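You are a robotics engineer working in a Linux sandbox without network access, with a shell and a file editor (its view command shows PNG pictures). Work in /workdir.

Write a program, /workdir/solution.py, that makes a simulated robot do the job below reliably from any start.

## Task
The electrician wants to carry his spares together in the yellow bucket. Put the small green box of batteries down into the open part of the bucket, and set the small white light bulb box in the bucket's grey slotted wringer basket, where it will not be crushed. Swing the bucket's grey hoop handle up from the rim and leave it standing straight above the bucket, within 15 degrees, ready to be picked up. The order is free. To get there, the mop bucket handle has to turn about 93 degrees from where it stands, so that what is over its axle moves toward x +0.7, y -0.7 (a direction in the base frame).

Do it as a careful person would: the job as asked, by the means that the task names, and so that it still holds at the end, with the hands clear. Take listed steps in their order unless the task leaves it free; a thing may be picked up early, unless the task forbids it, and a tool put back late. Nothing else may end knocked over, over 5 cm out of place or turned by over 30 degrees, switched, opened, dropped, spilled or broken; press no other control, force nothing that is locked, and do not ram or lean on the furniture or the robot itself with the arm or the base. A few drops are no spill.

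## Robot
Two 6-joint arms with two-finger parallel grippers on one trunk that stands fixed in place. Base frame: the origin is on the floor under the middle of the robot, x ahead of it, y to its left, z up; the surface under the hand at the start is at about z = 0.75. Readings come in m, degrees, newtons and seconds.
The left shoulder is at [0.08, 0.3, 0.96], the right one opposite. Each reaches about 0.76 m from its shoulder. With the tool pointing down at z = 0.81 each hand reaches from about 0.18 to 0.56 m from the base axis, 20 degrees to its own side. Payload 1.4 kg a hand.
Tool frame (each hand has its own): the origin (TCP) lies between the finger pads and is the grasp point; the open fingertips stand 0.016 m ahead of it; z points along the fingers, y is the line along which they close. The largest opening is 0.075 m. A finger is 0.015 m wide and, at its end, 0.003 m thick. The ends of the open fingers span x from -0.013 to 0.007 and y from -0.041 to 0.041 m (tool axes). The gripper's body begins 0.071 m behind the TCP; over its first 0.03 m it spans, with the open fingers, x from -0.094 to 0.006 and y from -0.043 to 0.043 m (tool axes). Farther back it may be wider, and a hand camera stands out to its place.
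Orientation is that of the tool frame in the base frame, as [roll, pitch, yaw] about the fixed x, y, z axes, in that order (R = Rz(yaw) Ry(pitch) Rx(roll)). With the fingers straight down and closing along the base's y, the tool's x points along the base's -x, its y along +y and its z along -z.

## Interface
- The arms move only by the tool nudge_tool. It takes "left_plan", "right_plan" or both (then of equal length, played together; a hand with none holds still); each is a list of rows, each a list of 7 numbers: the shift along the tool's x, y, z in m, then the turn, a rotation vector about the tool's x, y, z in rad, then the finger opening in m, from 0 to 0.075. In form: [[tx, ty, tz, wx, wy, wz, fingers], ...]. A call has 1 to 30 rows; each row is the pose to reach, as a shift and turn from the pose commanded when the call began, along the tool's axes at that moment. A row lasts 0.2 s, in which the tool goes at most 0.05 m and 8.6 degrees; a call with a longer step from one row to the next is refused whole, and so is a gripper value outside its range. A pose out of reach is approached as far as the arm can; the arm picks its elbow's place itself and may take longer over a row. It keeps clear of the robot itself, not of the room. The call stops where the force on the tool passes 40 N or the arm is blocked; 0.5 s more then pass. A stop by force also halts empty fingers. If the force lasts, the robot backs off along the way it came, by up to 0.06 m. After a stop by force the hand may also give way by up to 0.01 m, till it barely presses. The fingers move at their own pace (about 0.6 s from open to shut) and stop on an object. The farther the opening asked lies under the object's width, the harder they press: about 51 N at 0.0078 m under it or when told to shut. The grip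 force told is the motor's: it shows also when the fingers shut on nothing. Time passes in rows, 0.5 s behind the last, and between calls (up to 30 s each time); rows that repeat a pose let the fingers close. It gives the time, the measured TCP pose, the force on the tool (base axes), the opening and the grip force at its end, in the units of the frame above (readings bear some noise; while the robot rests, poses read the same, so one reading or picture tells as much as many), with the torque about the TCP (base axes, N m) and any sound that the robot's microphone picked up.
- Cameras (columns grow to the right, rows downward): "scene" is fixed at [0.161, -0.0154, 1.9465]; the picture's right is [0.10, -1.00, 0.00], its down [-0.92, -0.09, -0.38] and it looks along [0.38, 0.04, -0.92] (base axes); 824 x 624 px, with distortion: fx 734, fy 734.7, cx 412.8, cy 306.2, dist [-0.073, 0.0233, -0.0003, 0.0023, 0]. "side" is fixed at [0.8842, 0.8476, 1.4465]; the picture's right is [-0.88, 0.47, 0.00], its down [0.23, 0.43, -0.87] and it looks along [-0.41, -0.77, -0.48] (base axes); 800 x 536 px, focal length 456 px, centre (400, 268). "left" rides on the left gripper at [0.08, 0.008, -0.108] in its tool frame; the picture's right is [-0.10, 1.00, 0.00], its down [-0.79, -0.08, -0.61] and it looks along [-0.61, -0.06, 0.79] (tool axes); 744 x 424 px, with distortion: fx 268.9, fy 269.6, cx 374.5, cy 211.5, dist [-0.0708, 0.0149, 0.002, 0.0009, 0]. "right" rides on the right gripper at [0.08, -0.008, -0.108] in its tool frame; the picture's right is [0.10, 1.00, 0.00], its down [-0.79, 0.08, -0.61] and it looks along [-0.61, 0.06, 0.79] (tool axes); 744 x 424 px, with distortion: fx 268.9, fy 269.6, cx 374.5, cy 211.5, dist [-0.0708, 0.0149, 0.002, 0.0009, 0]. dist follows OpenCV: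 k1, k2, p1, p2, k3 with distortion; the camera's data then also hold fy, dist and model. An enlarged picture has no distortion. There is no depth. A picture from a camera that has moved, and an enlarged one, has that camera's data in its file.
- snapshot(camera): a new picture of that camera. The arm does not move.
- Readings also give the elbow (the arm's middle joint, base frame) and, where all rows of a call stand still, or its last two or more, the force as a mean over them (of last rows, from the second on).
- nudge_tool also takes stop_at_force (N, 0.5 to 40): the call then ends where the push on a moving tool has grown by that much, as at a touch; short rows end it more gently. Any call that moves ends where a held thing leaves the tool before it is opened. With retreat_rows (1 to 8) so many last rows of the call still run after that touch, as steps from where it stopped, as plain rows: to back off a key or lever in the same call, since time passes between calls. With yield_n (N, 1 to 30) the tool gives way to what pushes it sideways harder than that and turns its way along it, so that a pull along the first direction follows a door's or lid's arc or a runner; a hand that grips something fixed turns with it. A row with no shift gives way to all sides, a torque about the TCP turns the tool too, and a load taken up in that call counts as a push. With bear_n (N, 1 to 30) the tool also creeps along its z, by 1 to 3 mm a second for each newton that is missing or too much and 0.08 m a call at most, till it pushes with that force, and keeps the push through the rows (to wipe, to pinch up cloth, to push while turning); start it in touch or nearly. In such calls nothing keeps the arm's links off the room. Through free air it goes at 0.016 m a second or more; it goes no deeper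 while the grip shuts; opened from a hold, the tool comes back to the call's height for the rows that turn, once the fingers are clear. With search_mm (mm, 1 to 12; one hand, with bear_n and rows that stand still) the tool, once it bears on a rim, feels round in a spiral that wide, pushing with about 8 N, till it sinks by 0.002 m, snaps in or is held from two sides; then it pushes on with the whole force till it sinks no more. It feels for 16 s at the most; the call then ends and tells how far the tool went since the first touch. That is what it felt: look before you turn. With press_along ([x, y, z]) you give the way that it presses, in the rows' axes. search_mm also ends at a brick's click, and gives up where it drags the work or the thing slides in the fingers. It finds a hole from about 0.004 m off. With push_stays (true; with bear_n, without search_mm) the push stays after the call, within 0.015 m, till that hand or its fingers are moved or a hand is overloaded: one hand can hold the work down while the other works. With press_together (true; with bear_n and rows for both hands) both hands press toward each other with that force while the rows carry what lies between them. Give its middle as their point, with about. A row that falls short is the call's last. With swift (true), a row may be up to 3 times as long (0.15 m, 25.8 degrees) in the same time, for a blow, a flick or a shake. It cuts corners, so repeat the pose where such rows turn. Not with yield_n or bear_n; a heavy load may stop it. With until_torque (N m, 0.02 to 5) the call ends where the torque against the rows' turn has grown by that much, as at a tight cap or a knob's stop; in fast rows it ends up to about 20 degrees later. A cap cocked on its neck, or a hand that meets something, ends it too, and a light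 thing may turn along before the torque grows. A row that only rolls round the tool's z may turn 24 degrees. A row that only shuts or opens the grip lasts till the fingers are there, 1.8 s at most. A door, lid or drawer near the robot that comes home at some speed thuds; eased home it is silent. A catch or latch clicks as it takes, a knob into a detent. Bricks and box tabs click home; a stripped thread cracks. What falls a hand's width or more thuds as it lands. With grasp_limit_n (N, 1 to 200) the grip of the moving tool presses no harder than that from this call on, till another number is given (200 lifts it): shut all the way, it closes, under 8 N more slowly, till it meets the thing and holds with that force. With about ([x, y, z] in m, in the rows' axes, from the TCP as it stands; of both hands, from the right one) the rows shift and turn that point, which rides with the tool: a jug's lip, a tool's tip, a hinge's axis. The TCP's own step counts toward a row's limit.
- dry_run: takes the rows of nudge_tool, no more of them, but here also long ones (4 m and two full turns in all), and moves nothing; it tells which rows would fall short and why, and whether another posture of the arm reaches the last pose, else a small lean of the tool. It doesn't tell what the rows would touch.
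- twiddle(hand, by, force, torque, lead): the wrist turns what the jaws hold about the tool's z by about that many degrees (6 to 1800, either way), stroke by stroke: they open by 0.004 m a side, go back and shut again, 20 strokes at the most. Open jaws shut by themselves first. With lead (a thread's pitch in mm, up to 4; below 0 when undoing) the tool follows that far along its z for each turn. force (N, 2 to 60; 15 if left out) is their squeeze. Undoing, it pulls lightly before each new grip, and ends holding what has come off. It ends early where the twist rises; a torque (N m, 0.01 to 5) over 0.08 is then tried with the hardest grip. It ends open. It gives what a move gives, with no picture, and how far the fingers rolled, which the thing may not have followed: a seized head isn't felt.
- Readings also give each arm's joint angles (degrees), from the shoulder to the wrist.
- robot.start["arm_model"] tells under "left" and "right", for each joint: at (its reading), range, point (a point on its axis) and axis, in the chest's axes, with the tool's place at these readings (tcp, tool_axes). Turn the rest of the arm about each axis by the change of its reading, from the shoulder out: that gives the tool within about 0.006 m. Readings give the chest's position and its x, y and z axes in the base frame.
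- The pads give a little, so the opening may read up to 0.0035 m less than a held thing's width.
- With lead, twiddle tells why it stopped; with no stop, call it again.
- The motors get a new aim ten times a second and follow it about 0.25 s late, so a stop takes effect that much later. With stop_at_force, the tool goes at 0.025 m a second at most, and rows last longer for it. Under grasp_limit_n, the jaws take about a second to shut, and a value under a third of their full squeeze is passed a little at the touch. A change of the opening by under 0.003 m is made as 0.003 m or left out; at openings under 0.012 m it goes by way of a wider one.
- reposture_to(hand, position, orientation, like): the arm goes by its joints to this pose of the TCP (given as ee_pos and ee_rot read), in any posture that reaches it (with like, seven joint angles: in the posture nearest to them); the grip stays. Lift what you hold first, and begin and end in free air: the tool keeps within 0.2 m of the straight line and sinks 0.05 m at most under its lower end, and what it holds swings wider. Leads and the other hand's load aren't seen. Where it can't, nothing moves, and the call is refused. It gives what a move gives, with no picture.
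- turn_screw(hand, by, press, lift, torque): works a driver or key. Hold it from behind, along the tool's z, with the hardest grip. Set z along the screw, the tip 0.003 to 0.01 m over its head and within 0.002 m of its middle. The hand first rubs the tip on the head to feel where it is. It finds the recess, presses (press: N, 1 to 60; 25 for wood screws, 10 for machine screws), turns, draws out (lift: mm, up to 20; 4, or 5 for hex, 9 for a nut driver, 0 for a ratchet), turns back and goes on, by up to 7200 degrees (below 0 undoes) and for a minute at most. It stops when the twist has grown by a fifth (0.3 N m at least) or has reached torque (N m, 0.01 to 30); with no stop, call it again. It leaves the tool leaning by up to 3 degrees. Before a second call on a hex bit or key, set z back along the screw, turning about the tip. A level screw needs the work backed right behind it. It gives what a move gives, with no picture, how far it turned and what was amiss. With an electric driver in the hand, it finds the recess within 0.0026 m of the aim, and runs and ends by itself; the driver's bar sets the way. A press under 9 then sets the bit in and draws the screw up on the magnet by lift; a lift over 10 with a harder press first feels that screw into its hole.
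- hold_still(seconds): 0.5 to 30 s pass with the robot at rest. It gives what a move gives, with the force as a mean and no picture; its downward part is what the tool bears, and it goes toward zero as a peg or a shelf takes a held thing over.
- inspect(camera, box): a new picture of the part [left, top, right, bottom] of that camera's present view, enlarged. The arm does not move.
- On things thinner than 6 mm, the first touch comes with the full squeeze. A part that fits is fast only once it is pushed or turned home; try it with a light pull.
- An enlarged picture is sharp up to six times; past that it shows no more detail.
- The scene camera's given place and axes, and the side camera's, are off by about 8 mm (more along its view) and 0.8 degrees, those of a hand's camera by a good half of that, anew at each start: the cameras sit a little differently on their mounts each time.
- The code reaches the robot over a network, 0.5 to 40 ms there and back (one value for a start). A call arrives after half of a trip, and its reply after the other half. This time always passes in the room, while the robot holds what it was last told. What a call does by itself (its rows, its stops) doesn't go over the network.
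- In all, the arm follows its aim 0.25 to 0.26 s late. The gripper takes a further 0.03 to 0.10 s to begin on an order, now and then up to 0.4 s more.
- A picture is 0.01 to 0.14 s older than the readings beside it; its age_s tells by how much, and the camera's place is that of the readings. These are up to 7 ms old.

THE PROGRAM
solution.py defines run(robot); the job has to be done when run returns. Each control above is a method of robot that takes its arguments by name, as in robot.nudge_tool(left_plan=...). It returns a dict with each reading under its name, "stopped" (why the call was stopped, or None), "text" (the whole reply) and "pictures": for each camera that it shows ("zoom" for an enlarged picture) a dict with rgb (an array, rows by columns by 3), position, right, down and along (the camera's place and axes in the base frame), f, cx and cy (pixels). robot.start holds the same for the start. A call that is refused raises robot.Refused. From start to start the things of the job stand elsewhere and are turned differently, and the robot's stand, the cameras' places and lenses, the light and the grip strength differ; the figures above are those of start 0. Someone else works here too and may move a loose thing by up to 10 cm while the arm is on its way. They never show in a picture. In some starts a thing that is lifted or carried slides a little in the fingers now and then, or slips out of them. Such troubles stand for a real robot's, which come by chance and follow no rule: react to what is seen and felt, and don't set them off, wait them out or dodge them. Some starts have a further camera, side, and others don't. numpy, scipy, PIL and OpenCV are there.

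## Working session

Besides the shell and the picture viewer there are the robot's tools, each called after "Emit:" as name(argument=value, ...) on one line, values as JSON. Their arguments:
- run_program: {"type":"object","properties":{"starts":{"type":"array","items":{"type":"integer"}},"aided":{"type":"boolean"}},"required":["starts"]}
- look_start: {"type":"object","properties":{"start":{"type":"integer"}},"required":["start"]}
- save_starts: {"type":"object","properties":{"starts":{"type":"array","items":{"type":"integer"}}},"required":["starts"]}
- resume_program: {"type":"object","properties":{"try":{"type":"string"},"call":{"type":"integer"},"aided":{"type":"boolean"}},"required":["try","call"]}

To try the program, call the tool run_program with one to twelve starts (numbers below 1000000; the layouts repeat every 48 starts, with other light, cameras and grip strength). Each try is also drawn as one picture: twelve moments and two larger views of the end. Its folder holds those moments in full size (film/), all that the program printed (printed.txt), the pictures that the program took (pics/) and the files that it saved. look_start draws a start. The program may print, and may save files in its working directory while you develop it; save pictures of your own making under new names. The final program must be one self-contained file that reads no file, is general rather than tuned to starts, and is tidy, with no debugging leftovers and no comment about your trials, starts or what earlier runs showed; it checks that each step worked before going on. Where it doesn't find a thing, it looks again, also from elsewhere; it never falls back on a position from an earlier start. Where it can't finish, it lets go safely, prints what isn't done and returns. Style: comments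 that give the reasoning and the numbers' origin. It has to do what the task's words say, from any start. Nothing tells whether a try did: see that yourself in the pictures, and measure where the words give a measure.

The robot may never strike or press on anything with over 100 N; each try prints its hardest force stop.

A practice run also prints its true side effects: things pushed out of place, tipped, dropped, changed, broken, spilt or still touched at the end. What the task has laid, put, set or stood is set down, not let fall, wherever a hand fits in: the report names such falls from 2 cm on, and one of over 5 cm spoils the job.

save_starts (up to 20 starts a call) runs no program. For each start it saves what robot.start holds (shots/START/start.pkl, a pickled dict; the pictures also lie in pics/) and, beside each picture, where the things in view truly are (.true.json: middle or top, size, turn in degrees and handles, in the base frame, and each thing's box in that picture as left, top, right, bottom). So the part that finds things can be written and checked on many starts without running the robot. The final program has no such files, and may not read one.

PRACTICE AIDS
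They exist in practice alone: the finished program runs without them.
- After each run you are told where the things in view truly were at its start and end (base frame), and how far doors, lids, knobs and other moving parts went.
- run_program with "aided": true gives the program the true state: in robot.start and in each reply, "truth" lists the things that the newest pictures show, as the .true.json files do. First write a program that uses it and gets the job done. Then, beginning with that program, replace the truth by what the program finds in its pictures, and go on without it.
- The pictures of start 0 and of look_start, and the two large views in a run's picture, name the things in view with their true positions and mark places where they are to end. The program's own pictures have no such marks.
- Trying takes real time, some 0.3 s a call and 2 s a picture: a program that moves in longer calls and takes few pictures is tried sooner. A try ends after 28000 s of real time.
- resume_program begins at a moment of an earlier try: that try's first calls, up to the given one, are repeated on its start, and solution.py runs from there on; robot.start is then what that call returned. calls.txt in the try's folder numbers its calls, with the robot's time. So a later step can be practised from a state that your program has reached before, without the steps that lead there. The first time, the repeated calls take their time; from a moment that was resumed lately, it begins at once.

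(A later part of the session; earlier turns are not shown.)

Emit:
run_program(starts=[0,18,22,41,10,16,36,31], aided=true)

```text
start 0: the program ran to its end; ended at 368 s after 204 calls; force stops 0; side effects: none; picture: runs/015_start0/film.png
truly, at the start (base frame, m): battery box middle [0.756, 0.342, 0.78], turned 65.0 degrees; mop bucket middle [0.577, -0.024, 0.895], turned -135.0 degrees; bulb box middle [0.314, -0.151, 0.8], turned 45.0 degrees; mop bucket top [0.531, -0.07, 0.907], turned -135.0 degrees; mop bucket handle middle [0.512, 0.042, 0.991], turned to 93.0 degrees (shut 93.0, open -93.0); checked napkin middle [0.349, -0.435, 0.75], its own corners [[0.402, -0.568, 0.751], [0.481, -0.388, 0.751], [0.3, -0.307, 0.751], [0.221, -0.488, 0.751]], 100% lying open; tea flask middle [0.509, -0.244, 0.862], turned 53.0 degrees; flask cap middle [0.509, -0.244, 0.966], turned 53.0 degrees; mug middle [0.62, -0.496, 0.796], turned 83.0 degrees
truly, at the end (base frame, m): battery box middle [0.826, 0.433, 0.78], turned 28.0 degrees; mop bucket middle [0.571, -0.024, 0.895], turned -136.0 degrees; bulb box middle [0.533, -0.071, 0.957], turned 28.0 degrees; mop bucket handle middle [0.571, -0.024, 1.089], turned to 0.3 degrees (shut 93.0, open -93.0); flask cap middle [0.509, -0.244, 0.966], turned 53.0 degrees; tea flask middle [0.509, -0.244, 0.862], turned 53.0 degrees; checked napkin middle [0.349, -0.435, 0.75], its own corners [[0.402, -0.568, 0.751], [0.481, -0.388, 0.751], [0.3, -0.307, 0.751], [0.221, -0.488, 0.751]], 100% lying open; mug middle [0.62, -0.496, 0.796], turned 83.0 degrees
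truly, parts that move: mop bucket handle turns from 93 (shut) to -93 (open) degrees: 93 at the start, 0.3 to 93 on the way, 0.3 at the end
48.1 #188   follow l err [ 0.9  1.1 -3. ] 0.6deg sag [ 1. -3. -1.] q [21. 24. 65. 34. 68. 77.] F [-4.3, 2.4, -4.1] w 0.0248 f [0. 0. 0.]
 348.1 #189   EXP pushed 24 ([0.571, -0.024], 44.0, 0, 22.8) l err [ 0.9  1.1 -3. ] 0.6deg sag [ 1. -3. -1.] q [21. 24. 65. 34. 68. 77.] F None w 0.0248 f [0. 0. 0.]
 349.9 #190   follow l err [ 0.8 -0.3 -2.1] 0.7deg sag [-3.  2.  6.] q [21. 22. 69. 33. 68. 76.] F [5.1, -2.4, 2.8] w 0.0248 f [0. 0. 0.]
 349.9 #191   EXP back 28 ([0.571, -0.024], 44.0, 0, 26.1)
 352.4 #192   follow l err [-0.3  1.6 -2.3] 0.6deg sag [ 2. -3. -2.] q [22. 29. 57. 38. 69. 77.] F [-5.4, 2.8, -4.4] w 0.0248 f [0. 0. 0.]
 352.4 #193   EXP pushed 16 ([0.571, -0.024], 44.0, 0, 14.8) l err [-0.3  1.6 -2.3] 0.6deg sag [ 2. -3. -2.] q [22. 29. 57. 38. 69. 77.] F None w 0.0248 f [0. 0. 0.]
 354.1 #194   follow l err [ 1.1 -0.3 -4.4] 0.9deg sag [-3.  2.  9.] q [22. 27. 60. 36. 69. 77.] F [9.5, -3.1, 4.5] w 0.0248 f [0. 0. 0.]
 354.1 #195   EXP back 20 ([0.571, -0.024], 44.0, 0, 18.8)
 356.6 #196   follow l err [ 0.4  1.6 -4.6] 0.7deg sag [ 1. -3. -0.] q [23. 33. 49. 41. 70. 78.] F [-7.3, 3.7, -3.4] w 0.0248 f [0. 0. 0.]
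 356.6 #197   EXP pushed 10 ([0.571, -0.024], 44.0, 0, 9.2) l err [ 0.4  1.6 -4.6] 0.7deg sag [ 1. -3. -0.] q [23. 33. 49. 41. 70. 78.] F None w 0.0248 f [0. 0. 0.]
 358.4 #198   follow l err [-0.6 -0.5 -1.9] 0.4deg sag [-1.  2.  7.] q [22. 30. 54. 39. 69. 77.] F [9.9, -3.7, 5.2] w 0.0248 f [0. 0. 0.]
 358.4 #199   EXP back 14 ([0.571, -0.024], 44.0, 0, 9.2)
 361.1 #200   follow l err [ 1.3 -0.2 -0.5] 0.3deg sag [ 0. -2. -5.] q [24. 41. 35. 46. 71. 78.] F [-5.8, 2.4, -3.5] w 0.0248 f [0. 0. 0.]
 361.1 #201   EXP pushed 3 ([0.571, -0.024], 44.0, 0, 0.4) l err [ 1.3 -0.2 -0.5] 0.3deg sag [ 0. -2. -5.] q [24. 41. 35. 46. 71. 78.] F None w 0.0248 f [0. 0. 0.]
 364.2 #202   follow l err [ 0.1 -0.5 -2.6] 0.5deg sag [-2.  2.  7.] q [20. 19. 71. 33. 68. 76.] F [8.0, -2.8, 5.1] w 0.0248 f [0.  0.  0.2]
 364.2 #202   find_bucket 
 367.5 #203    follow l err [ 1.5 -0.9  0.5] 0.4deg sag [-6.  2.  0.] q [-25. -10.  90.  50.  91.   0.] F [3.6, 0.9, 4.1] w 0.0248 f [0.  0.  0.1]
 367.5 #204    measure_bucket True 0.90 [ 0.5714 -0.0341 43.1552] true ([0.571, -0.024], 44.0, 0, 0.3) L [ 0.6 -0.2  0.4 -2.  -2.3 -6.3] R [-2.3  1.1 -0.3  4.9 -0.8  2.6]
 367.5 #204   HOOP seen 0.0 true 0.3
 367.5 #204 attempt raising the hoop True cpu 56
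 367.5 #204 attempt taking the hands away
 367.5 #204 attempt taking the hands away True cpu 56
real time 1446 s, cpu 56 s

start 18: the program ran to its end; ended at 327 s after 169 calls; force stops 0; side effects: none; picture: runs/015_start18/film.png
truly, at the start (base frame, m): battery box middle [0.758, 0.288, 0.78], turned -49.0 degrees; mop bucket middle [0.648, -0.024, 0.895], turned -135.0 degrees; bulb box middle [0.384, -0.151, 0.8], turned 45.0 degrees; mop bucket top [0.602, -0.07, 0.907], turned -135.0 degrees; mop bucket handle middle [0.582, 0.042, 0.991], turned to 93.0 degrees (shut 93.0, open -93.0); checked napkin middle [0.42, -0.435, 0.75], its own corners [[0.473, -0.568, 0.751], [0.552, -0.388, 0.751], [0.371, -0.307, 0.751], [0.291, -0.488, 0.751]], 100% lying open; tea flask middle [0.58, -0.244, 0.862], turned 53.0 degrees; flask cap middle [0.58, -0.244, 0.966], turned 53.0 degrees; mug middle [0.691, -0.496, 0.796], turned 83.0 degrees
truly, at the end (base frame, m): battery box middle [0.839, 0.305, 0.78], turned -34.0 degrees; mop bucket middle [0.647, -0.026, 0.895], turned -134.0 degrees; bulb box middle [0.598, -0.077, 0.957], turned 29.0 degrees; mop bucket handle middle [0.646, -0.025, 1.089], turned to 0.4 degrees (shut 93.0, open -93.0); flask cap middle [0.58, -0.244, 0.966], turned 53.0 degrees; checked napkin middle [0.42, -0.435, 0.75], its own corners [[0.473, -0.568, 0.751], [0.552, -0.388, 0.751], [0.371, -0.307, 0.751], [0.291, -0.488, 0.751]], 100% lying open; tea flask middle [0.58, -0.244, 0.862], turned 53.0 degrees
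truly, parts that move: mop bucket handle turns from 93 (shut) to -93 (open) degrees: 93 at the start, 0.4 to 93 on the way, 0.4 at the end
 39.8)
 302.1 #153   follow l err [ 0.2  1.2 -3.1] 0.4deg sag [ 1. -3. -2.] q [19. 42. 36. 45. 69. 77.] F [-7.4, 2.9, -3.2] w 0.0249 f [0. 0. 0.]
 302.1 #154   EXP pushed 24 ([0.647, -0.026], 46.0, 0, 23.1) l err [ 0.2  1.2 -3.1] 0.4deg sag [ 1. -3. -2.] q [19. 42. 36. 45. 69. 77.] F None w 0.0249 f [0. 0. 0.]
 304.4 #155   follow l err [ 0.8 -0.  -6.5] 1.2deg sag [-3.  2. 11.] q [18. 39. 42. 42. 68. 76.] F [7.4, -2.3, 4.0] w 0.0249 f [0. 0. 0.]
 304.4 #156   EXP back 28 ([0.647, -0.026], 46.0, 0, 28.3)
 308.8 #157   follow l err [ 0.1  0.7 -6.7] 1.1deg sag [ 2. -3.  2.] q [19. 39. 48. 28. 67. 80.] F [-8.2, 2.2, -4.0] w 0.0249 f [0. 0. 0.]
 308.8 #158   EXP pushed 16 ([0.647, -0.026], 46.0, 0, 16.8) l err [ 0.1  0.7 -6.7] 1.1deg sag [ 2. -3.  2.] q [19. 39. 48. 28. 67. 80.] F None w 0.0249 f [0. 0. 0.]
 310.8 #159   follow l err [ 1.5 -0.2 -7.8] 1.3deg sag [-4.  2. 13.] q [18. 36. 53. 26. 67. 80.] F [7.2, -3.2, 2.8] w 0.0249 f [0. 0. 0.]
 310.8 #160   EXP back 20 ([0.647, -0.026], 46.0, 0, 21.3)
 313.8 #161   follow l err [ 0.6 -0.1 -6. ] 1.2deg sag [ 1. -2.  1.] q [20. 46. 35. 34. 68. 80.] F [-7.7, 2.7, -4.8] w 0.0249 f [0. 0. 0.]
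 313.8 #162   EXP pushed 10 ([0.647, -0.026], 46.0, 0, 10.3) l err [ 0.6 -0.1 -6. ] 1.2deg sag [ 1. -2.  1.] q [20. 46. 35. 34. 68. 80.] F None w 0.0249 f [0. 0. 0.]
 316.0 #163   follow l err [ 1.4 -0.6 -4.2] 0.7deg sag [-3.  3.  9.] q [19. 41. 43. 30. 67. 80.] F [6.4, -4.2, 3.0] w 0.0249 f [0. 0. 0.]
 316.0 #164   EXP back 14 ([0.647, -0.026], 46.0, 0, 9.9)
 319.8 #165   follow l err [1.1 0.6 0.9] 0.5deg sag [ 1. -3. -6.] q [20. 46. 38. 26. 68. 82.] F [-7.7, 2.7, -3.6] w 0.0249 f [0. 0. 0.]
 319.8 #166   EXP pushed 3 ([0.647, -0.026], 46.0, 0, 0.4) l err [1.1 0.6 0.9] 0.5deg sag [ 1. -3. -6.] q [20. 46. 38. 26. 68. 82.] F None w 0.0249 f [0. 0. 0.]
 323.0 #167   follow l err [ 1.  -0.8 -2.4] 0.5deg sag [-3.  3.  7.] q [17. 26. 73. 12. 65. 81.] F [6.3, -2.3, 3.3] w 0.0249 f [0.  0.  0.2]
 323.0 #167   find_bucket 
 326.6 #168    follow l err [-0.4  0.5  0.9] 0.4deg sag [-4.  0. -0.] q [-25. -10.  90.  50.  90.  -0.] F [1.8, -0.3, 2.8] w 0.0249 f [0.  0.  0.1]
 326.6 #169    measure_bucket True 0.94 [ 0.6392 -0.027  46.2436] true ([0.647, -0.026], 46.0, 0, 0.4) L [0.7 0.1 0.3 0.7 1.  0.8] R [-0.6 -0.  -0.   2.6 -0.2 -4.4]
 326.6 #169   HOOP seen -1.5 true 0.4
 326.6 #169 attempt raising the hoop True cpu 47
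 326.6 #169 attempt taking the hands away
 326.6 #169 attempt taking the hands away True cpu 47
real time 1418 s, cpu 47 s

start 22: the program ran to its end; ended at 243 s after 131 calls; force stops 0; side effects: none; picture: runs/015_start22/film.png
truly, at the start (base frame, m): battery box middle [0.721, 0.327, 0.78], turned -52.0 degrees; mop bucket middle [0.542, -0.059, 0.895], turned -135.0 degrees; bulb box middle [0.278, -0.186, 0.8], turned 45.0 degrees; mop bucket top [0.496, -0.105, 0.907], turned -135.0 degrees; mop bucket handle middle [0.476, 0.006, 0.991], turned to 93.0 degrees (shut 93.0, open -93.0); tea flask middle [0.473, -0.279, 0.862], turned 53.0 degrees; flask cap middle [0.473, -0.279, 0.966], turned 53.0 degrees; checked napkin middle [0.314, -0.47, 0.75], its own corners [[0.367, -0.604, 0.751], [0.446, -0.423, 0.751], [0.264, -0.342, 0.751], [0.185, -0.523, 0.751]], 100% lying open; mug middle [0.585, -0.531, 0.796], turned 83.0 degrees; snag list pad middle [0.786, 0.136, 0.753], turned 137.0 degrees
truly, at the end (base frame, m): battery box middle [0.572, -0.004, 0.794], turned -53.0 degrees; mop bucket middle [0.55, -0.063, 0.895], turned -134.0 degrees; bulb box middle [0.506, -0.11, 0.957], turned 27.0 degrees; mop bucket handle middle [0.549, -0.063, 1.089], turned to 0.5 degrees (shut 93.0, open -93.0); flask cap middle [0.474, -0.279, 0.966], turned 53.0 degrees; tea flask middle [0.474, -0.279, 0.862], turned 53.0 degrees; checked napkin middle [0.314, -0.47, 0.75], its own corners [[0.367, -0.604, 0.751], [0.446, -0.423, 0.751], [0.264, -0.342, 0.751], [0.185, -0.523, 0.751]], 100% lying open; mug middle [0.585, -0.531, 0.796], turned 83.0 degrees
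truly, parts that move: mop bucket handle turns from 93 (shut) to -93 (open) degrees: 93 at the start, 0.5 to 93 on the way, 0.5 at the end
. -3.  2.] q [26. 18. 75. 29. 76. 81.] F [-4.8, 2.6, -4.2] w 0.0248 f [0. 0. 0.]
 224.7 #116   EXP pushed 24 ([0.55, -0.063], 46.0, 0, 24.2) l err [-0.   1.6 -5.6] 0.7deg sag [ 2. -3.  2.] q [26. 18. 75. 29. 76. 81.] F None w 0.0248 f [0. 0. 0.]
 226.4 #117   follow l err [ 1.2  0.6 -4.1] 0.8deg sag [-3.  1.  8.] q [26. 16. 78. 28. 76. 81.] F [5.9, -2.7, 2.5] w 0.0248 f [0. 0. 0.]
 226.4 #118   EXP back 28 ([0.55, -0.063], 46.0, 0, 27.5)
 228.8 #119   follow l err [ 0.8 -0.  -4.1] 0.8deg sag [ 1. -2. -0.] q [27. 23. 66. 33. 77. 82.] F [-6.2, 3.6, -4.5] w 0.0248 f [0. 0. 0.]
 228.8 #120   EXP pushed 16 ([0.55, -0.063], 46.0, 0, 14.8) l err [ 0.8 -0.  -4.1] 0.8deg sag [ 1. -2. -0.] q [27. 23. 66. 33. 77. 82.] F None w 0.0248 f [0. 0. 0.]
 230.5 #121   follow l err [ 1.8  0.1 -4.3] 0.7deg sag [-4.  2.  8.] q [26. 20. 70. 31. 76. 82.] F [5.3, -3.6, 2.3] w 0.0248 f [0. 0. 0.]
 230.5 #122   EXP back 20 ([0.55, -0.063], 46.0, 0, 19.1)
 232.9 #123   follow l err [ 1.   1.1 -4.8] 0.6deg sag [ 1. -3.  0.] q [27. 27. 60. 35. 77. 82.] F [-5.9, 3.0, -3.6] w 0.0248 f [0. 0. 0.]
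 232.9 #124   EXP pushed 10 ([0.55, -0.063], 46.0, 0, 9.1) l err [ 1.   1.1 -4.8] 0.6deg sag [ 1. -3.  0.] q [27. 27. 60. 35. 77. 82.] F None w 0.0248 f [0. 0. 0.]
 234.6 #125   follow l err [ 0.2  1.2 -0.3] 0.4deg sag [-2.  1.  5.] q [27. 24. 63. 34. 77. 82.] F [4.8, -3.1, 2.9] w 0.0248 f [0. 0. 0.]
 234.6 #126   EXP back 14 ([0.55, -0.063], 46.0, 0, 9.4)
 236.9 #127   follow l err [ 0.7 -0.3 -0.7] 0.3deg sag [ 1. -2. -4.] q [28. 32. 51. 38. 77. 83.] F [-6.8, 2.8, -4.6] w 0.0248 f [0. 0. 0.]
 236.9 #128   EXP pushed 3 ([0.55, -0.063], 46.0, 0, 0.5) l err [ 0.7 -0.3 -0.7] 0.3deg sag [ 1. -2. -4.] q [28. 32. 51. 38. 77. 83.] F None w 0.0248 f [0. 0. 0.]
 239.7 #129   follow l err [0.5 0.2 0.5] 0.4deg sag [-2.  2.  3.] q [25. 13. 79. 29. 75. 82.] F [5.0, -3.3, 2.5] w 0.0248 f [ 0.  0. -0.]
 239.7 #129   find_bucket 
 243.2 #130    follow l err [-1.2  2.6  0.4] 0.4deg sag [-4. -2. -0.] q [-25. -10.  90.  50.  90.  -0.] F [2.7, 1.6, 2.6] w 0.0248 f [ 0.   0.  -0.1]
 243.2 #131    measure_bucket True 0.81 [ 0.5503 -0.0515 46.8123] true ([0.55, -0.063], 46.0, 0, 0.5) L [-0.5  0.4  0.2  1.9  1.7 -2.5] R [ 1.6 -0.7  0.2 -1.7  1.  -1.2]
 243.2 #131   HOOP seen 0.0 true 0.5
 243.2 #131 attempt raising the hoop True cpu 33
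 243.2 #131 attempt taking the hands away
 243.2 #131 attempt taking the hands away True cpu 33
Done: both boxes are in the bucket and its hoop stands upright.
real time 1238 s, cpu 33 s

start 41: the program ran to its end; ended at 467 s after 248 calls; force stops 0; side effects: none; picture: runs/015_start41/film.png
truly, at the start (base frame, m): battery box middle [0.681, 0.32, 0.78], turned -3.0 degrees; mop bucket middle [0.542, -0.059, 0.895], turned -135.0 degrees; bulb box middle [0.278, -0.186, 0.8], turned 45.0 degrees; mop bucket top [0.496, -0.105, 0.907], turned -135.0 degrees; mop bucket handle middle [0.476, 0.006, 0.991], turned to 93.0 degrees (shut 93.0, open -93.0); tea flask middle [0.473, -0.279, 0.862], turned 53.0 degrees; flask cap middle [0.473, -0.279, 0.966], turned 53.0 degrees; checked napkin middle [0.314, -0.47, 0.75], its own corners [[0.367, -0.604, 0.751], [0.446, -0.423, 0.751], [0.264, -0.342, 0.751], [0.185, -0.523, 0.751]], 100% lying open; mug middle [0.585, -0.531, 0.796], turned 83.0 degrees; snag list pad middle [0.786, 0.136, 0.753], turned 137.0 degrees
truly, at the end (base frame, m): battery box middle [0.562, 0.006, 0.794], turned -27.0 degrees; mop bucket middle [0.552, -0.057, 0.895], turned -134.0 degrees; bulb box middle [0.51, -0.104, 0.957], turned 28.0 degrees; mop bucket handle middle [0.486, 0.008, 0.991], turned to 93.0 degrees (shut 93.0, open -93.0); flask cap middle [0.473, -0.279, 0.966], turned 53.0 degrees; tea flask middle [0.473, -0.279, 0.862], turned 53.0 degrees; checked napkin middle [0.314, -0.47, 0.75], its own corners [[0.367, -0.604, 0.751], [0.446, -0.423, 0.751], [0.264, -0.342, 0.751], [0.185, -0.523, 0.751]], 100% lying open; mug middle [0.585, -0.531, 0.796], turned 83.0 degrees
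truly, parts that move: mop bucket handle turns from 93 (shut) to -93 (open) degrees: 93 at the start, 2.4 to 93 on the way, 93 at the end
, -4.3] w 0.0246 f [0. 0. 0.]
 446.1 #233   EXP pushed 24 ([0.552, -0.057], 46.0, 0, 25.2) l err [ 4.   5.5 -8.8] 2.4deg sag [-2. -7.  5.] q [26. 20. 72. 31. 76. 80.] F None w 0.0246 f [0. 0. 0.]
 448.1 #234   follow l err [ 5.6  4.3 -7.7] 2.7deg sag [-7. -3. 12.] q [25. 18. 75. 30. 76. 80.] F [4.1, -2.5, 1.8] w 0.0246 f [0. 0. 0.]
 448.1 #235   EXP back 28 ([0.552, -0.057], 46.0, 0, 28.3)
 451.0 #236   follow l err [ 5.5  5.4 -8.4] 2.5deg sag [-4. -7.  4.] q [26. 25. 62. 35. 77. 81.] F [-2.1, 3.0, -1.9] w 0.0246 f [0. 0. 0.]
 451.0 #237   EXP pushed 16 ([0.552, -0.057], 46.0, 0, 16.6) l err [ 5.5  5.4 -8.4] 2.5deg sag [-4. -7.  4.] q [26. 25. 62. 35. 77. 81.] F None w 0.0246 f [0. 0. 0.]
 453.0 #238   follow l err [ 5.3  5.3 -8.2] 2.8deg sag [-7. -4. 12.] q [26. 22. 67. 33. 77. 80.] F [5.0, -3.1, 3.1] w 0.0246 f [0. 0. 0.]
 453.0 #239   EXP back 20 ([0.552, -0.057], 46.0, 0, 20.6)
 455.6 #240   follow l err [ 5.5  5.5 -8.4] 2.3deg sag [-4. -7.  4.] q [27. 29. 56. 37. 77. 81.] F [-5.1, 2.3, -2.0] w 0.0246 f [0. 0. 0.]
 455.6 #241   EXP pushed 10 ([0.552, -0.057], 46.0, 0, 10.5) l err [ 5.5  5.5 -8.4] 2.3deg sag [-4. -7.  4.] q [27. 29. 56. 37. 77. 81.] F None w 0.0246 f [0. 0. 0.]
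 457.6 #242   follow l err [ 5.5  4.1 -6.4] 2.1deg sag [-7. -2. 11.] q [27. 26. 60. 35. 77. 81.] F [4.6, -3.2, 3.5] w 0.0246 f [0. 0. 0.]
 457.6 #243   EXP back 14 ([0.552, -0.057], 46.0, 0, 9.7)
 460.4 #244   follow l err [ 5.3  6.  -7.4] 2.2deg sag [-4. -8.  2.] q [28. 35. 46. 41. 77. 81.] F [-5.8, 2.6, -4.2] w 0.0246 f [0. 0. 0.]
 460.4 #245   EXP pushed 3 ([0.552, -0.057], 46.0, 0, 3.2) l err [ 5.3  6.  -7.4] 2.2deg sag [-4. -8.  2.] q [28. 35. 46. 41. 77. 81.] F None w 0.0246 f [0. 0. 0.]
 463.5 #246   follow l err [ 3.7  4.5 -9.9] 2.5deg sag [-5. -3. 14.] q [25. 16. 77. 31. 77. 79.] F [3.6, -2.8, 2.3] w 0.0246 f [0.  0.  0.6]
 463.5 #246   find_bucket 
 467.0 #247    follow l err [-10.1   0.8   9.5] 2.5deg sag [ 6.  0. -7.] q [-25. -12.  90.  51.  92.   0.] F [1.0, -1.6, -0.7] w 0.0246 f [0. 0. 0.]
 467.0 #248    measure_bucket True 0.59 [ 0.5541 -0.0598 45.6684] true ([0.552, -0.057], 46.0, 0, 93.0) L [-0.6 -0.3  0.9 -1.2 -2.2 -2.1] R [-0.7 -0.5  0.1  0.1 -1.8  0.7]
 467.0 #248   HOOP seen 93.0 true 93.0
Trouble with raising the hoop: the hoop stands 93 degrees from upright.
Not done: raising the hoop.
 467.0 #248 attempt raising the hoop False cpu 57
 467.0 #248 attempt taking the hands away
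 467.0 #248 attempt taking the hands away True cpu 57
real time 1946 s, cpu 57 s

start 10: the program ran to its end; ended at 183 s after 93 calls; force stops 0; side effects: none; picture: runs/015_start10/film.png
truly, at the start (base frame, m): battery box middle [0.792, 0.392, 0.78], turned -81.0 degrees; mop bucket middle [0.577, -0.024, 0.895], turned -135.0 degrees; bulb box middle [0.314, -0.151, 0.8], turned 45.0 degrees; mop bucket top [0.531, -0.07, 0.907], turned -135.0 degrees; mop bucket handle middle [0.512, 0.042, 0.991], turned to 93.0 degrees (shut 93.0, open -93.0); checked napkin middle [0.349, -0.435, 0.75], its own corners [[0.402, -0.568, 0.751], [0.481, -0.388, 0.751], [0.3, -0.307, 0.751], [0.221, -0.488, 0.751]], 100% lying open; tea flask middle [0.509, -0.244, 0.862], turned 53.0 degrees; flask cap middle [0.509, -0.244, 0.966], turned 53.0 degrees; mug middle [0.62, -0.496, 0.796], turned 83.0 degrees
truly, at the end (base frame, m): battery box middle [0.792, 0.392, 0.78], turned -81.0 degrees; mop bucket middle [0.577, -0.024, 0.895], turned -135.0 degrees; bulb box middle [0.532, -0.068, 0.957], turned 27.0 degrees; mop bucket handle middle [0.576, -0.022, 1.089], turned to 0.9 degrees (shut 93.0, open -93.0); flask cap middle [0.509, -0.244, 0.966], turned 53.0 degrees; tea flask middle [0.509, -0.244, 0.862], turned 53.0 degrees; checked napkin middle [0.349, -0.435, 0.75], its own corners [[0.402, -0.568, 0.751], [0.481, -0.388, 0.751], [0.3, -0.307, 0.751], [0.221, -0.488, 0.751]], 100% lying open; mug middle [0.62, -0.496, 0.796], turned 83.0 degrees
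truly, parts that move: mop bucket handle turns from 93 (shut) to -93 (open) degrees: 93 at the start, 0.9 to 93 on the way, 0.9 at the end
.6)
 163.9 #77    follow l err [-0.6  0.8 -4.8] 0.7deg sag [ 2. -2.  0.] q [20. 23. 67. 33. 70. 77.] F [-5.7, 3.0, -3.5] w 0.0248 f [0. 0. 0.]
 163.9 #78    EXP pushed 24 ([0.577, -0.024], 45.0, 0, 24.1) l err [-0.6  0.8 -4.8] 0.7deg sag [ 2. -2.  0.] q [20. 23. 67. 33. 70. 77.] F None w 0.0248 f [0. 0. 0.]
 165.7 #79    follow l err [ 0.1 -0.4 -4.6] 0.8deg sag [-2.  2.  9.] q [20. 21. 70. 32. 69. 77.] F [9.2, -2.8, 4.9] w 0.0248 f [0. 0. 0.]
 165.7 #80    EXP back 28 ([0.577, -0.024], 45.0, 0, 27.7)
 168.2 #81    follow l err [ 0.6  0.1 -4. ] 0.7deg sag [ 1. -2. -1.] q [21. 29. 57. 37. 70. 78.] F [-6.3, 2.9, -5.0] w 0.0248 f [0. 0. 0.]
 168.2 #82    EXP pushed 16 ([0.577, -0.024], 45.0, 0, 15.2) l err [ 0.6  0.1 -4. ] 0.7deg sag [ 1. -2. -1.] q [21. 29. 57. 37. 70. 78.] F None w 0.0248 f [0. 0. 0.]
 170.0 #83    follow l err [ 1.   0.2 -4. ] 0.6deg sag [-3.  1.  8.] q [21. 26. 61. 35. 70. 78.] F [5.3, -2.3, 3.0] w 0.0248 f [0. 0. 0.]
 170.0 #84    EXP back 20 ([0.577, -0.024], 45.0, 0, 19.2)
 172.3 #85    follow l err [ 0.4  0.6 -2.1] 0.2deg sag [ 1. -2. -3.] q [22. 33. 49. 40. 71. 78.] F [-8.2, 3.6, -5.3] w 0.0248 f [0. 0. 0.]
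 172.3 #86    EXP pushed 10 ([0.577, -0.024], 45.0, 0, 8.5) l err [ 0.4  0.6 -2.1] 0.2deg sag [ 1. -2. -3.] q [22. 33. 49. 40. 71. 78.] F None w 0.0248 f [0. 0. 0.]
 174.1 #87    follow l err [ 0.4 -0.6 -2.5] 0.4deg sag [-2.  2.  7.] q [22. 30. 54. 38. 71. 78.] F [4.1, -3.2, 2.6] w 0.0248 f [0. 0. 0.]
 174.1 #88    EXP back 14 ([0.577, -0.024], 45.0, 0, 8.2)
 176.8 #89    follow l err [ 0.4  0.8 -1.4] 0.1deg sag [ 1. -3. -4.] q [23. 40. 37. 45. 71. 79.] F [-6.3, 3.6, -3.2] w 0.0248 f [0. 0. 0.]
 176.8 #90    EXP pushed 3 ([0.577, -0.024], 45.0, 0, 1.1) l err [ 0.4  0.8 -1.4] 0.1deg sag [ 1. -3. -4.] q [23. 40. 37. 45. 71. 79.] F None w 0.0248 f [0. 0. 0.]
 180.0 #91    follow l err [ 0.   0.3 -1.4] 0.4deg sag [-2.  1.  5.] q [19. 19. 72. 32. 69. 76.] F [6.1, -1.8, 3.5] w 0.0248 f [0.  0.  0.1]
 180.0 #91    find_bucket 
 183.3 #92     follow l err [0.9 0.7 1. ] 0.1deg sag [-5.  0. -0.] q [-25. -10.  90.  50.  90.  -0.] F [2.4, 1.2, 1.1] w 0.0248 f [0. 0. 0.]
 183.3 #93     measure_bucket True 0.85 [ 0.5774 -0.0196 45.6595] true ([0.577, -0.024], 45.0, 0, 0.9) L [ 0.5 -0.3  0.1 -1.2  1.3  1.6] R [-0.3 -0.  -0.3 -0.3  0.3  1.4]
 183.3 #93    HOOP seen -1.5 true 0.9
 183.3 #93  attempt raising the hoop True cpu 38
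 183.3 #93  attempt taking the hands away
 183.3 #93  attempt taking the hands away True cpu 38
real time 667 s, cpu 38 s

start 16: the program ran to its end; ended at 273 s after 145 calls; force stops 0; side effects: none; picture: runs/015_start16/film.png
truly, at the start (base frame, m): battery box middle [0.693, 0.28, 0.78], turned -126.0 degrees; mop bucket middle [0.577, -0.024, 0.895], turned -135.0 degrees; bulb box middle [0.314, -0.151, 0.8], turned 45.0 degrees; mop bucket top [0.531, -0.07, 0.907], turned -135.0 degrees; mop bucket handle middle [0.512, 0.042, 0.991], turned to 93.0 degrees (shut 93.0, open -93.0); checked napkin middle [0.349, -0.435, 0.75], its own corners [[0.402, -0.568, 0.751], [0.481, -0.388, 0.751], [0.3, -0.307, 0.751], [0.221, -0.488, 0.751]], 100% lying open; tea flask middle [0.509, -0.244, 0.862], turned 53.0 degrees; flask cap middle [0.509, -0.244, 0.966], turned 53.0 degrees; mug middle [0.62, -0.496, 0.796], turned 83.0 degrees
truly, at the end (base frame, m): battery box middle [0.594, 0.035, 0.794], turned 135.0 degrees; mop bucket middle [0.582, -0.028, 0.895], turned -134.0 degrees; bulb box middle [0.537, -0.074, 0.957], turned 27.0 degrees; mop bucket handle middle [0.581, -0.027, 1.089], turned to 0.8 degrees (shut 93.0, open -93.0); flask cap middle [0.509, -0.244, 0.966], turned 53.0 degrees; tea flask middle [0.509, -0.244, 0.862], turned 53.0 degrees; checked napkin middle [0.349, -0.435, 0.75], its own corners [[0.402, -0.568, 0.751], [0.481, -0.388, 0.751], [0.3, -0.307, 0.751], [0.221, -0.488, 0.751]], 100% lying open; mug middle [0.62, -0.496, 0.796], turned 83.0 degrees
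truly, parts that move: mop bucket handle turns from 93 (shut) to -93 (open) degrees: 93 at the start, 0.4 to 93 on the way, 0.8 at the end
0.] q [20. 25. 64. 34. 70. 78.] F [-8.9, 2.8, -5.7] w 0.0248 f [0. 0. 0.]
 251.9 #130   EXP pushed 24 ([0.582, -0.028], 46.0, 0, 23.6) l err [ 0.8  1.9 -4.3] 0.8deg sag [ 1. -4. -0.] q [20. 25. 64. 34. 70. 78.] F None w 0.0248 f [0. 0. 0.]
 253.7 #131   follow l err [ 1.1  0.1 -5.5] 0.8deg sag [-3.  2. 10.] q [20. 23. 69. 32. 70. 78.] F [5.2, -2.2, 2.4] w 0.0248 f [0. 0. 0.]
 253.7 #132   EXP back 28 ([0.582, -0.028], 46.0, 0, 27.8)
 256.4 #133   follow l err [ 1.2  0.1 -4.4] 0.8deg sag [ 1. -2. -0.] q [22. 31. 53. 38. 71. 78.] F [-0.2, 0.2, -0.4] w 0.0248 f [0. 0. 0.]
 256.4 #134   EXP pushed 16 ([0.582, -0.028], 46.0, 0, 15.2) l err [ 1.2  0.1 -4.4] 0.8deg sag [ 1. -2. -0.] q [22. 31. 53. 38. 71. 78.] F None w 0.0248 f [0. 0. 0.]
 258.2 #135   follow l err [ 0.7 -1.1 -5. ] 1.0deg sag [-2.  3.  9.] q [21. 28. 58. 37. 71. 78.] F [6.3, -3.7, 2.9] w 0.0248 f [0. 0. 0.]
 258.2 #136   EXP back 20 ([0.582, -0.028], 46.0, 0, 19.2)
 260.8 #137   follow l err [ 1.   0.2 -5.2] 0.8deg sag [ 1. -2.  0.] q [22. 36. 45. 42. 72. 79.] F [-10.8, 5.0, -7.4] w 0.0248 f [0. 0. 0.]
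 260.8 #138   EXP pushed 10 ([0.582, -0.028], 46.0, 0, 9.3) l err [ 1.   0.2 -5.2] 0.8deg sag [ 1. -2.  0.] q [22. 36. 45. 42. 72. 79.] F None w 0.0248 f [0. 0. 0.]
 262.8 #139   follow l err [ 0.8 -0.8 -3.1] 0.8deg sag [-2.  3.  8.] q [22. 33. 50. 40. 71. 79.] F [6.6, -3.7, 3.6] w 0.0248 f [0. 0. 0.]
 262.8 #140   EXP back 14 ([0.582, -0.028], 46.0, 0, 9.1)
 266.2 #141   follow l err [ 1.2  0.3 -2.7] 0.5deg sag [ 0. -2. -2.] q [23. 36. 47. 34. 71. 81.] F [-5.9, 2.8, -3.7] w 0.0248 f [0. 0. 0.]
 266.2 #142   EXP pushed 3 ([0.582, -0.028], 46.0, 0, 0.4) l err [ 1.2  0.3 -2.7] 0.5deg sag [ 0. -2. -2.] q [23. 36. 47. 34. 71. 81.] F None w 0.0248 f [0. 0. 0.]
 269.2 #143   follow l err [-0.5 -0.6 -1.8] 0.5deg sag [-2.  2.  6.] q [19. 18. 77. 24. 69. 79.] F [7.9, -3.0, 3.7] w 0.0248 f [0.  0.  0.1]
 269.2 #143   find_bucket 
 272.6 #144    follow l err [-0.3  1.   1.3] 0.4deg sag [-4. -0. -1.] q [-25. -10.  90.  50.  90.  -0.] F [3.8, 0.2, 1.6] w 0.0248 f [0. 0. 0.]
 272.6 #145    measure_bucket True 0.86 [ 0.5846 -0.0237 45.8622] true ([0.582, -0.028], 46.0, 0, 0.8) L [ 0.6 -0.4  0.2 -1.3  1.9  0.8] R [-0.2 -0.1 -0.3 -0.2 -0.2  0.8]
 272.6 #145   HOOP seen -1.5 true 0.8
 272.6 #145 attempt raising the hoop True cpu 33
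 272.6 #145 attempt taking the hands away
 272.6 #145 attempt taking the hands away True cpu 33
Done: both boxes are in the bucket and its hoop stands upright.
real time 1308 s, cpu 33 s

start 36: the program ran to its end; ended at 266 s after 138 calls; force stops 0; side effects: none; picture: runs/015_start36/film.png
truly, at the start (base frame, m): battery box middle [0.79, 0.388, 0.78], turned -106.0 degrees; mop bucket middle [0.577, -0.024, 0.895], turned -135.0 degrees; bulb box middle [0.314, -0.151, 0.8], turned 45.0 degrees; mop bucket top [0.531, -0.07, 0.907], turned -135.0 degrees; mop bucket handle middle [0.512, 0.042, 0.991], turned to 93.0 degrees (shut 93.0, open -93.0); checked napkin middle [0.349, -0.435, 0.75], its own corners [[0.402, -0.568, 0.751], [0.481, -0.388, 0.751], [0.3, -0.307, 0.751], [0.221, -0.488, 0.751]], 100% lying open; tea flask middle [0.509, -0.244, 0.862], turned 53.0 degrees; flask cap middle [0.509, -0.244, 0.966], turned 53.0 degrees; mug middle [0.62, -0.496, 0.796], turned 83.0 degrees
truly, at the end (base frame, m): battery box middle [0.821, 0.451, 0.78], turned -135.0 degrees; mop bucket middle [0.577, -0.024, 0.895], turned -135.0 degrees; bulb box middle [0.533, -0.068, 0.957], turned 26.0 degrees; mop bucket handle middle [0.576, -0.022, 1.089], turned to 1.3 degrees (shut 93.0, open -93.0); flask cap middle [0.509, -0.244, 0.966], turned 53.0 degrees; tea flask middle [0.509, -0.244, 0.862], turned 53.0 degrees; checked napkin middle [0.349, -0.435, 0.75], its own corners [[0.402, -0.568, 0.751], [0.481, -0.388, 0.751], [0.3, -0.307, 0.751], [0.221, -0.488, 0.751]], 100% lying open; mug middle [0.62, -0.496, 0.796], turned 83.0 degrees
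truly, parts that move: mop bucket handle turns from 93 (shut) to -93 (open) degrees: 93 at the start, 1.3 to 93 on the way, 1.3 at the end
0)
 246.6 #122   follow l err [-0.1  2.6 -3.6] 0.7deg sag [ 2. -4. -1.] q [20. 23. 67. 33. 69. 77.] F [-4.1, 2.6, -2.8] w 0.0248 f [0. 0. 0.]
 246.6 #123   EXP pushed 24 ([0.577, -0.024], 45.0, 0, 24.0) l err [-0.1  2.6 -3.6] 0.7deg sag [ 2. -4. -1.] q [20. 23. 67. 33. 69. 77.] F None w 0.0248 f [0. 0. 0.]
 248.3 #124   follow l err [-0.6  1.6 -3.7] 0.9deg sag [-1.  0.  8.] q [19. 21. 71. 32. 68. 77.] F [6.6, -3.1, 3.1] w 0.0248 f [0. 0. 0.]
 248.3 #125   EXP back 28 ([0.577, -0.024], 45.0, 0, 27.9)
 250.9 #126   follow l err [ 0.6  2.6 -2.9] 0.5deg sag [ 1. -4. -2.] q [21. 28. 58. 37. 70. 77.] F [-5.1, 3.4, -3.0] w 0.0248 f [0. 0. 0.]
 250.9 #127   EXP pushed 16 ([0.577, -0.024], 45.0, 0, 15.4) l err [ 0.6  2.6 -2.9] 0.5deg sag [ 1. -4. -2.] q [21. 28. 58. 37. 70. 77.] F None w 0.0248 f [0. 0. 0.]
 252.6 #128   follow l err [ 0.2  1.1 -4.8] 0.8deg sag [-2.  1.  9.] q [20. 25. 62. 35. 69. 77.] F [6.1, -3.0, 3.1] w 0.0248 f [0. 0. 0.]
 252.6 #129   EXP back 20 ([0.577, -0.024], 45.0, 0, 19.8)
 255.0 #130   follow l err [ 1.1  2.6 -0.3] 0.2deg sag [ 1. -4. -4.] q [21. 32. 50. 40. 70. 78.] F [-5.6, 2.8, -3.4] w 0.0248 f [0. 0. 0.]
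 255.0 #131   EXP pushed 10 ([0.577, -0.024], 45.0, 0, 8.7) l err [ 1.1  2.6 -0.3] 0.2deg sag [ 1. -4. -4.] q [21. 32. 50. 40. 70. 78.] F None w 0.0248 f [0. 0. 0.]
 256.7 #132   follow l err [-0.1  0.3 -1.1] 0.2deg sag [-2.  1.  6.] q [21. 29. 55. 38. 69. 78.] F [6.6, -2.7, 3.4] w 0.0248 f [0. 0. 0.]
 256.7 #133   EXP back 14 ([0.577, -0.024], 45.0, 0, 8.7)
 259.5 #134   follow l err [ 1.3  1.8 -0.7] 0.2deg sag [ 0. -4. -4.] q [22. 39. 38. 45. 71. 78.] F [-9.9, 4.8, -7.3] w 0.0248 f [0. 0. 0.]
 259.5 #135   EXP pushed 3 ([0.577, -0.024], 45.0, 0, 1.4) l err [ 1.3  1.8 -0.7] 0.2deg sag [ 0. -4. -4.] q [22. 39. 38. 45. 71. 78.] F None w 0.0248 f [0. 0. 0.]
 262.6 #136   follow l err [ 0.9 -0.2 -0.6] 0.3deg sag [-3.  2.  5.] q [19. 19. 72. 32. 68. 76.] F [4.9, -2.7, 3.8] w 0.0248 f [0. 0. 0.]
 262.6 #136   find_bucket 
 265.9 #137    follow l err [1.  1.6 0.9] 0.2deg sag [-6. -1. -1.] q [-25. -10.  89.  50.  90.   0.] F [2.2, -0.2, 2.2] w 0.0248 f [ 0.  0. -0.]
 265.9 #138    measure_bucket True 0.82 [ 0.5746 -0.02   45.0923] true ([0.577, -0.024], 45.0, 0, 1.3) L [-0.3  0.4 -0.4  0.4 -0.3  0.7] R [ 0.4 -0.5 -0.2 -1.9  0.5 -1.6]
 265.9 #138   HOOP seen -3.0 true 1.3
 265.9 #138 attempt raising the hoop True cpu 46
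 265.9 #138 attempt taking the hands away
 265.9 #138 attempt taking the hands away True cpu 46
real time 895 s, cpu 46 s

start 31: the program ran to its end; ended at 276 s after 152 calls; force stops 0; side effects: none; picture: runs/015_start31/film.png
truly, at the start (base frame, m): battery box middle [0.631, 0.213, 0.78], turned -52.0 degrees; mop bucket middle [0.542, -0.059, 0.895], turned -135.0 degrees; bulb box middle [0.278, -0.186, 0.8], turned 45.0 degrees; mop bucket top [0.496, -0.105, 0.907], turned -135.0 degrees; mop bucket handle middle [0.476, 0.006, 0.991], turned to 93.0 degrees (shut 93.0, open -93.0); tea flask middle [0.473, -0.279, 0.862], turned 53.0 degrees; flask cap middle [0.473, -0.279, 0.966], turned 53.0 degrees; checked napkin middle [0.314, -0.47, 0.75], its own corners [[0.367, -0.604, 0.751], [0.446, -0.423, 0.751], [0.264, -0.342, 0.751], [0.185, -0.523, 0.751]], 100% lying open; mug middle [0.585, -0.531, 0.796], turned 83.0 degrees; snag list pad middle [0.786, 0.136, 0.753], turned 137.0 degrees
truly, at the end (base frame, m): battery box middle [0.559, -0.001, 0.794], turned -48.0 degrees; mop bucket middle [0.55, -0.062, 0.895], turned -134.0 degrees; bulb box middle [0.509, -0.109, 0.957], turned 28.0 degrees; mop bucket handle middle [0.549, -0.061, 1.089], turned to 0.8 degrees (shut 93.0, open -93.0); flask cap middle [0.473, -0.279, 0.966], turned 53.0 degrees; tea flask middle [0.473, -0.279, 0.862], turned 53.0 degrees; checked napkin middle [0.314, -0.47, 0.75], its own corners [[0.367, -0.604, 0.751], [0.446, -0.423, 0.751], [0.264, -0.342, 0.751], [0.185, -0.523, 0.751]], 100% lying open; mug middle [0.585, -0.531, 0.796], turned 83.0 degrees
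truly, parts that move: mop bucket handle turns from 93 (shut) to -93 (open) degrees: 93 at the start, 0.8 to 93 on the way, 0.8 at the end
 -3. -2.] q [27. 19. 72. 31. 76. 82.] F [-3.8, 3.1, -4.0] w 0.0250 f [0. 0. 0.]
 257.0 #137   EXP pushed 24 ([0.55, -0.062], 46.0, 0, 22.9) l err [ 0.8  1.4 -2.5] 0.6deg sag [ 1. -3. -2.] q [27. 19. 72. 31. 76. 82.] F None w 0.0250 f [0. 0. 0.]
 258.8 #138   follow l err [-0.   1.8 -3.6] 0.7deg sag [-2.  0.  8.] q [26. 17. 76. 29. 75. 82.] F [3.9, -2.4, 2.2] w 0.0250 f [0. 0. 0.]
 258.8 #139   EXP back 28 ([0.55, -0.062], 46.0, 0, 27.7)
 261.1 #140   follow l err [ 1.   0.4 -1. ] 0.4deg sag [ 1. -2. -4.] q [27. 25. 62. 34. 76. 82.] F [-5.6, 3.9, -3.2] w 0.0250 f [0. 0. 0.]
 261.1 #141   EXP pushed 16 ([0.55, -0.062], 46.0, 0, 14.1) l err [ 1.   0.4 -1. ] 0.4deg sag [ 1. -2. -4.] q [27. 25. 62. 34. 76. 82.] F None w 0.0250 f [0. 0. 0.]
 262.9 #142   follow l err [ 1.2  0.1 -3.3] 0.5deg sag [-3.  2.  8.] q [27. 22. 68. 32. 76. 82.] F [5.2, -3.1, 2.1] w 0.0250 f [0. 0. 0.]
 262.9 #143   EXP back 20 ([0.55, -0.062], 46.0, 0, 18.8)
 265.3 #144   follow l err [ 0.9  0.1 -0.3] 0.3deg sag [ 1. -2. -4.] q [28. 29. 56. 37. 77. 82.] F [-5.4, 2.9, -3.8] w 0.0250 f [0. 0. 0.]
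 265.3 #145   EXP pushed 10 ([0.55, -0.062], 46.0, 0, 7.8) l err [ 0.9  0.1 -0.3] 0.3deg sag [ 1. -2. -4.] q [28. 29. 56. 37. 77. 82.] F None w 0.0250 f [0. 0. 0.]
 267.1 #146   follow l err [ 0.5 -0.4 -1.6] 0.6deg sag [-2.  2.  6.] q [28. 26. 60. 35. 76. 82.] F [5.4, -3.7, 2.6] w 0.0250 f [0. 0. 0.]
 267.1 #147   EXP back 14 ([0.55, -0.062], 46.0, 0, 7.4)
 269.7 #148   follow l err [ 0.5  1.2 -0.1] 0.2deg sag [ 1. -3. -5.] q [29. 34. 47. 40. 77. 83.] F [-6.3, 2.9, -4.7] w 0.0250 f [0. 0. 0.]
 269.7 #149   EXP pushed 3 ([0.55, -0.062], 46.0, 0, 1.0) l err [ 0.5  1.2 -0.1] 0.2deg sag [ 1. -3. -5.] q [29. 34. 47. 40. 77. 83.] F None w 0.0250 f [0. 0. 0.]
 272.7 #150   follow l err [-0.7  0.7 -1.1] 0.4deg sag [-1.  1.  5.] q [26. 14. 78. 29. 75. 81.] F [4.6, -3.2, 2.5] w 0.0250 f [0.  0.  0.1]
 272.7 #150   find_bucket 
 276.2 #151    follow l err [-1.3  0.5  1.6] 0.4deg sag [-3.  0. -1.] q [-25. -10.  90.  50.  90.  -0.] F [3.4, 0.8, 3.1] w 0.0250 f [ 0.  0. -0.]
 276.2 #152    measure_bucket True 0.89 [ 0.5517 -0.0594 46.1044] true ([0.55, -0.062], 46.0, 0, 0.8) L [ 0.5  0.1  0.  -0.1  1.8  1.2] R [ 0.1 -0.1 -0.1  0.3  1.4  1.1]
 276.2 #152   HOOP seen -1.5 true 0.8
 276.2 #152 attempt raising the hoop True cpu 38
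 276.2 #152 attempt taking the hands away
 276.2 #152 attempt taking the hands away True cpu 38
Done: both boxes are in the bucket and its hoop stands upright.
real time 1302 s, cpu 38 s
```

```bash
cd /workdir/runs; ls 015_start0 | head; for k in 0 18 10 36 41 22 16 31; do echo "=== $k"; grep -E "Trouble|Not done|!!| attempt .* (True|False)|descent" 015_start$k/printed.txt | cut -c1-190; done
```

```text
calls.txt
film
film.png
log.pkl
pics
printed.txt
solution.py
=== 0
Trouble with finding the bucket, and so the whole job: the bucket is not where it was.
  53.5 #27  attempt finding the bucket, and so the whole job True cpu 13
  80.4 #39     descent clearance 0.0237 end [-0.0623 -0.0009  0.9614] yaw -17.0 up [-0.06  0.    1.  ]
  99.6 #51  attempt setting the bulb box in the basket True cpu 22
Trouble with putting the battery box in the bucket: the battery box is out of reach.
Trouble with putting the battery box in the bucket: the battery box is out of reach.
Trouble with putting the battery box in the bucket: the battery box is out of reach.
Trouble with putting the battery box in the bucket: the battery box is out of reach.
Trouble with putting the battery box in the bucket: the battery box is out of reach.
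Not done: putting the battery box in the bucket.
 288.4 #158 attempt putting the battery box in the bucket False cpu 48
 316.1 #173 attempt turning the bucket back True cpu 51
 367.5 #204 attempt raising the hoop True cpu 56
 367.5 #204 attempt taking the hands away True cpu 56
=== 18
  32.7 #15  attempt finding the bucket, and so the whole job True cpu 7
  57.5 #27     descent clearance 0.0209 end [-0.0693  0.0016  0.9617] yaw -20.4 up [ 0.03 -0.    1.  ]
  76.6 #38  attempt setting the bulb box in the basket True cpu 17
Trouble with putting the battery box in the bucket: the battery box is out of reach.
Trouble with putting the battery box in the bucket: the battery box is out of reach.
Trouble with putting the battery box in the bucket: the battery box is out of reach.
Trouble with putting the battery box in the bucket: the battery box is out of reach.
Trouble with putting the battery box in the bucket: the battery box is out of reach.
Not done: putting the battery box in the bucket.
 236.3 #122 attempt putting the battery box in the bucket False cpu 40
 268.2 #138 attempt turning the bucket back True cpu 43
 326.6 #169 attempt raising the hoop True cpu 47
 326.6 #169 attempt taking the hands away True cpu 47
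=== 10
  31.9 #15  attempt finding the bucket, and so the whole job True cpu 7
  64.8 #30     descent clearance 0.0213 end [-0.0644 -0.0003  0.9626] yaw -17.8 up [-0.05  0.    1.  ]
  83.8 #41  attempt setting the bulb box in the basket True cpu 25
Trouble with putting the battery box in the bucket: the battery box is out of reach.
Trouble with putting the battery box in the bucket: the battery box is out of reach.
Trouble with putting the battery box in the bucket: the battery box is out of reach.
Trouble with putting the battery box in the bucket: the battery box is out of reach.
Trouble with putting the battery box in the bucket: the battery box is out of reach.
Not done: putting the battery box in the bucket.
 131.1 #62  attempt putting the battery box in the bucket False cpu 34
 131.1 #62  attempt turning the bucket back True cpu 34
 183.3 #93  attempt raising the hoop True cpu 38
 183.3 #93  attempt taking the hands away True cpu 38
=== 36
  32.2 #15  attempt finding the bucket, and so the whole job True cpu 7
  65.2 #28     descent clearance 0.0215 end [-0.0635 -0.0008  0.9625] yaw -19.4 up [-0.06  0.    1.  ]
  84.8 #40  attempt setting the bulb box in the basket True cpu 24
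Trouble with putting the battery box in the bucket: the battery box is out of reach.
Trouble with putting the battery box in the bucket: the battery box is out of reach.
Trouble with putting the battery box in the bucket: the battery box is out of reach.
Trouble with putting the battery box in the bucket: the battery box is out of reach.
Trouble with putting the battery box in the bucket: the battery box is out of reach.
Not done: putting the battery box in the bucket.
 212.1 #106 attempt putting the battery box in the bucket False cpu 42
 212.1 #106 attempt turning the bucket back True cpu 42
 265.9 #138 attempt raising the hoop True cpu 46
 265.9 #138 attempt taking the hands away True cpu 46
=== 41
  32.6 #15  attempt finding the bucket, and so the whole job True cpu 7
  61.5 #27     descent clearance 0.0220 end [-0.0636 -0.0005  0.963 ] yaw -19.2 up [-0.07  0.    1.  ]
  79.0 #37  attempt setting the bulb box in the basket True cpu 18
 146.8 #77     descent clearance 0.0070 end [0.0505 0.0467 0.8022] yaw -54.8 up [-0.95 -0.02  0.3 ]
 184.7 #91  attempt putting the battery box in the bucket True cpu 29
 208.0 #103       !! left hand out of reach, approached as far as the arm can: row 1 (row 1: the arm can't take that pose from this posture; short by 0.0 m and 4.0 degrees)
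Trouble with turning the bucket back: the left arm was stopped: out of reach.
 212.2 #105 attempt turning the bucket back True cpu 34
Trouble with raising the hoop: the hoop stands 93 degrees from upright.
Trouble with raising the hoop: the hoop stands 93 degrees from upright.
Trouble with raising the hoop: the hoop stands 93 degrees from upright.
Trouble with raising the hoop: the hoop stands 93 degrees from upright.
Not done: raising the hoop.
 467.0 #248 attempt raising the hoop False cpu 57
 467.0 #248 attempt taking the hands away True cpu 57
=== 22
  32.1 #15  attempt finding the bucket, and so the whole job True cpu 7
  58.2 #29     descent clearance 0.0206 end [-0.065  -0.0005  0.9629] yaw -19.4 up [-0.06  0.    1.  ]
  76.9 #40  attempt setting the bulb box in the basket True cpu 16
 135.0 #71     descent clearance 0.0074 end [0.0526 0.0402 0.8028] yaw 124.4 up [0.95 0.02 0.3 ]
 169.2 #86  attempt putting the battery box in the bucket True cpu 26
 193.1 #100 attempt turning the bucket back True cpu 30
 243.2 #131 attempt raising the hoop True cpu 33
 243.2 #131 attempt taking the hands away True cpu 33
=== 16
  32.4 #15  attempt finding the bucket, and so the whole job True cpu 6
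  55.5 #28     descent clearance 0.0214 end [-0.0645 -0.0003  0.9623] yaw -18.4 up [-0.05 -0.    1.  ]
  74.6 #39  attempt setting the bulb box in the basket True cpu 13
 159.3 #84     descent clearance 0.0073 end [0.0509 0.0464 0.8027] yaw -54.8 up [-0.96 -0.02  0.3 ]
 193.2 #99  attempt putting the battery box in the bucket True cpu 26
 218.7 #114 attempt turning the bucket back True cpu 29
 272.6 #145 attempt raising the hoop True cpu 33
 272.6 #145 attempt taking the hands away True cpu 33
=== 31
  31.6 #15  attempt finding the bucket, and so the whole job True cpu 6
  54.7 #27     descent clearance 0.0218 end [-0.0623 -0.001   0.9631] yaw -19.9 up [-0.08  0.    1.  ]
  75.5 #39  attempt setting the bulb box in the basket True cpu 14
 152.9 #83     descent clearance 0.0072 end [0.0513 0.0453 0.8025] yaw 125.0 up [0.96 0.02 0.3 ]
 187.2 #97  attempt putting the battery box in the bucket True cpu 29
 224.0 #121 attempt turning the bucket back True cpu 34
 276.2 #152 attempt raising the hoop True cpu 38
 276.2 #152 attempt taking the hands away True cpu 38
```

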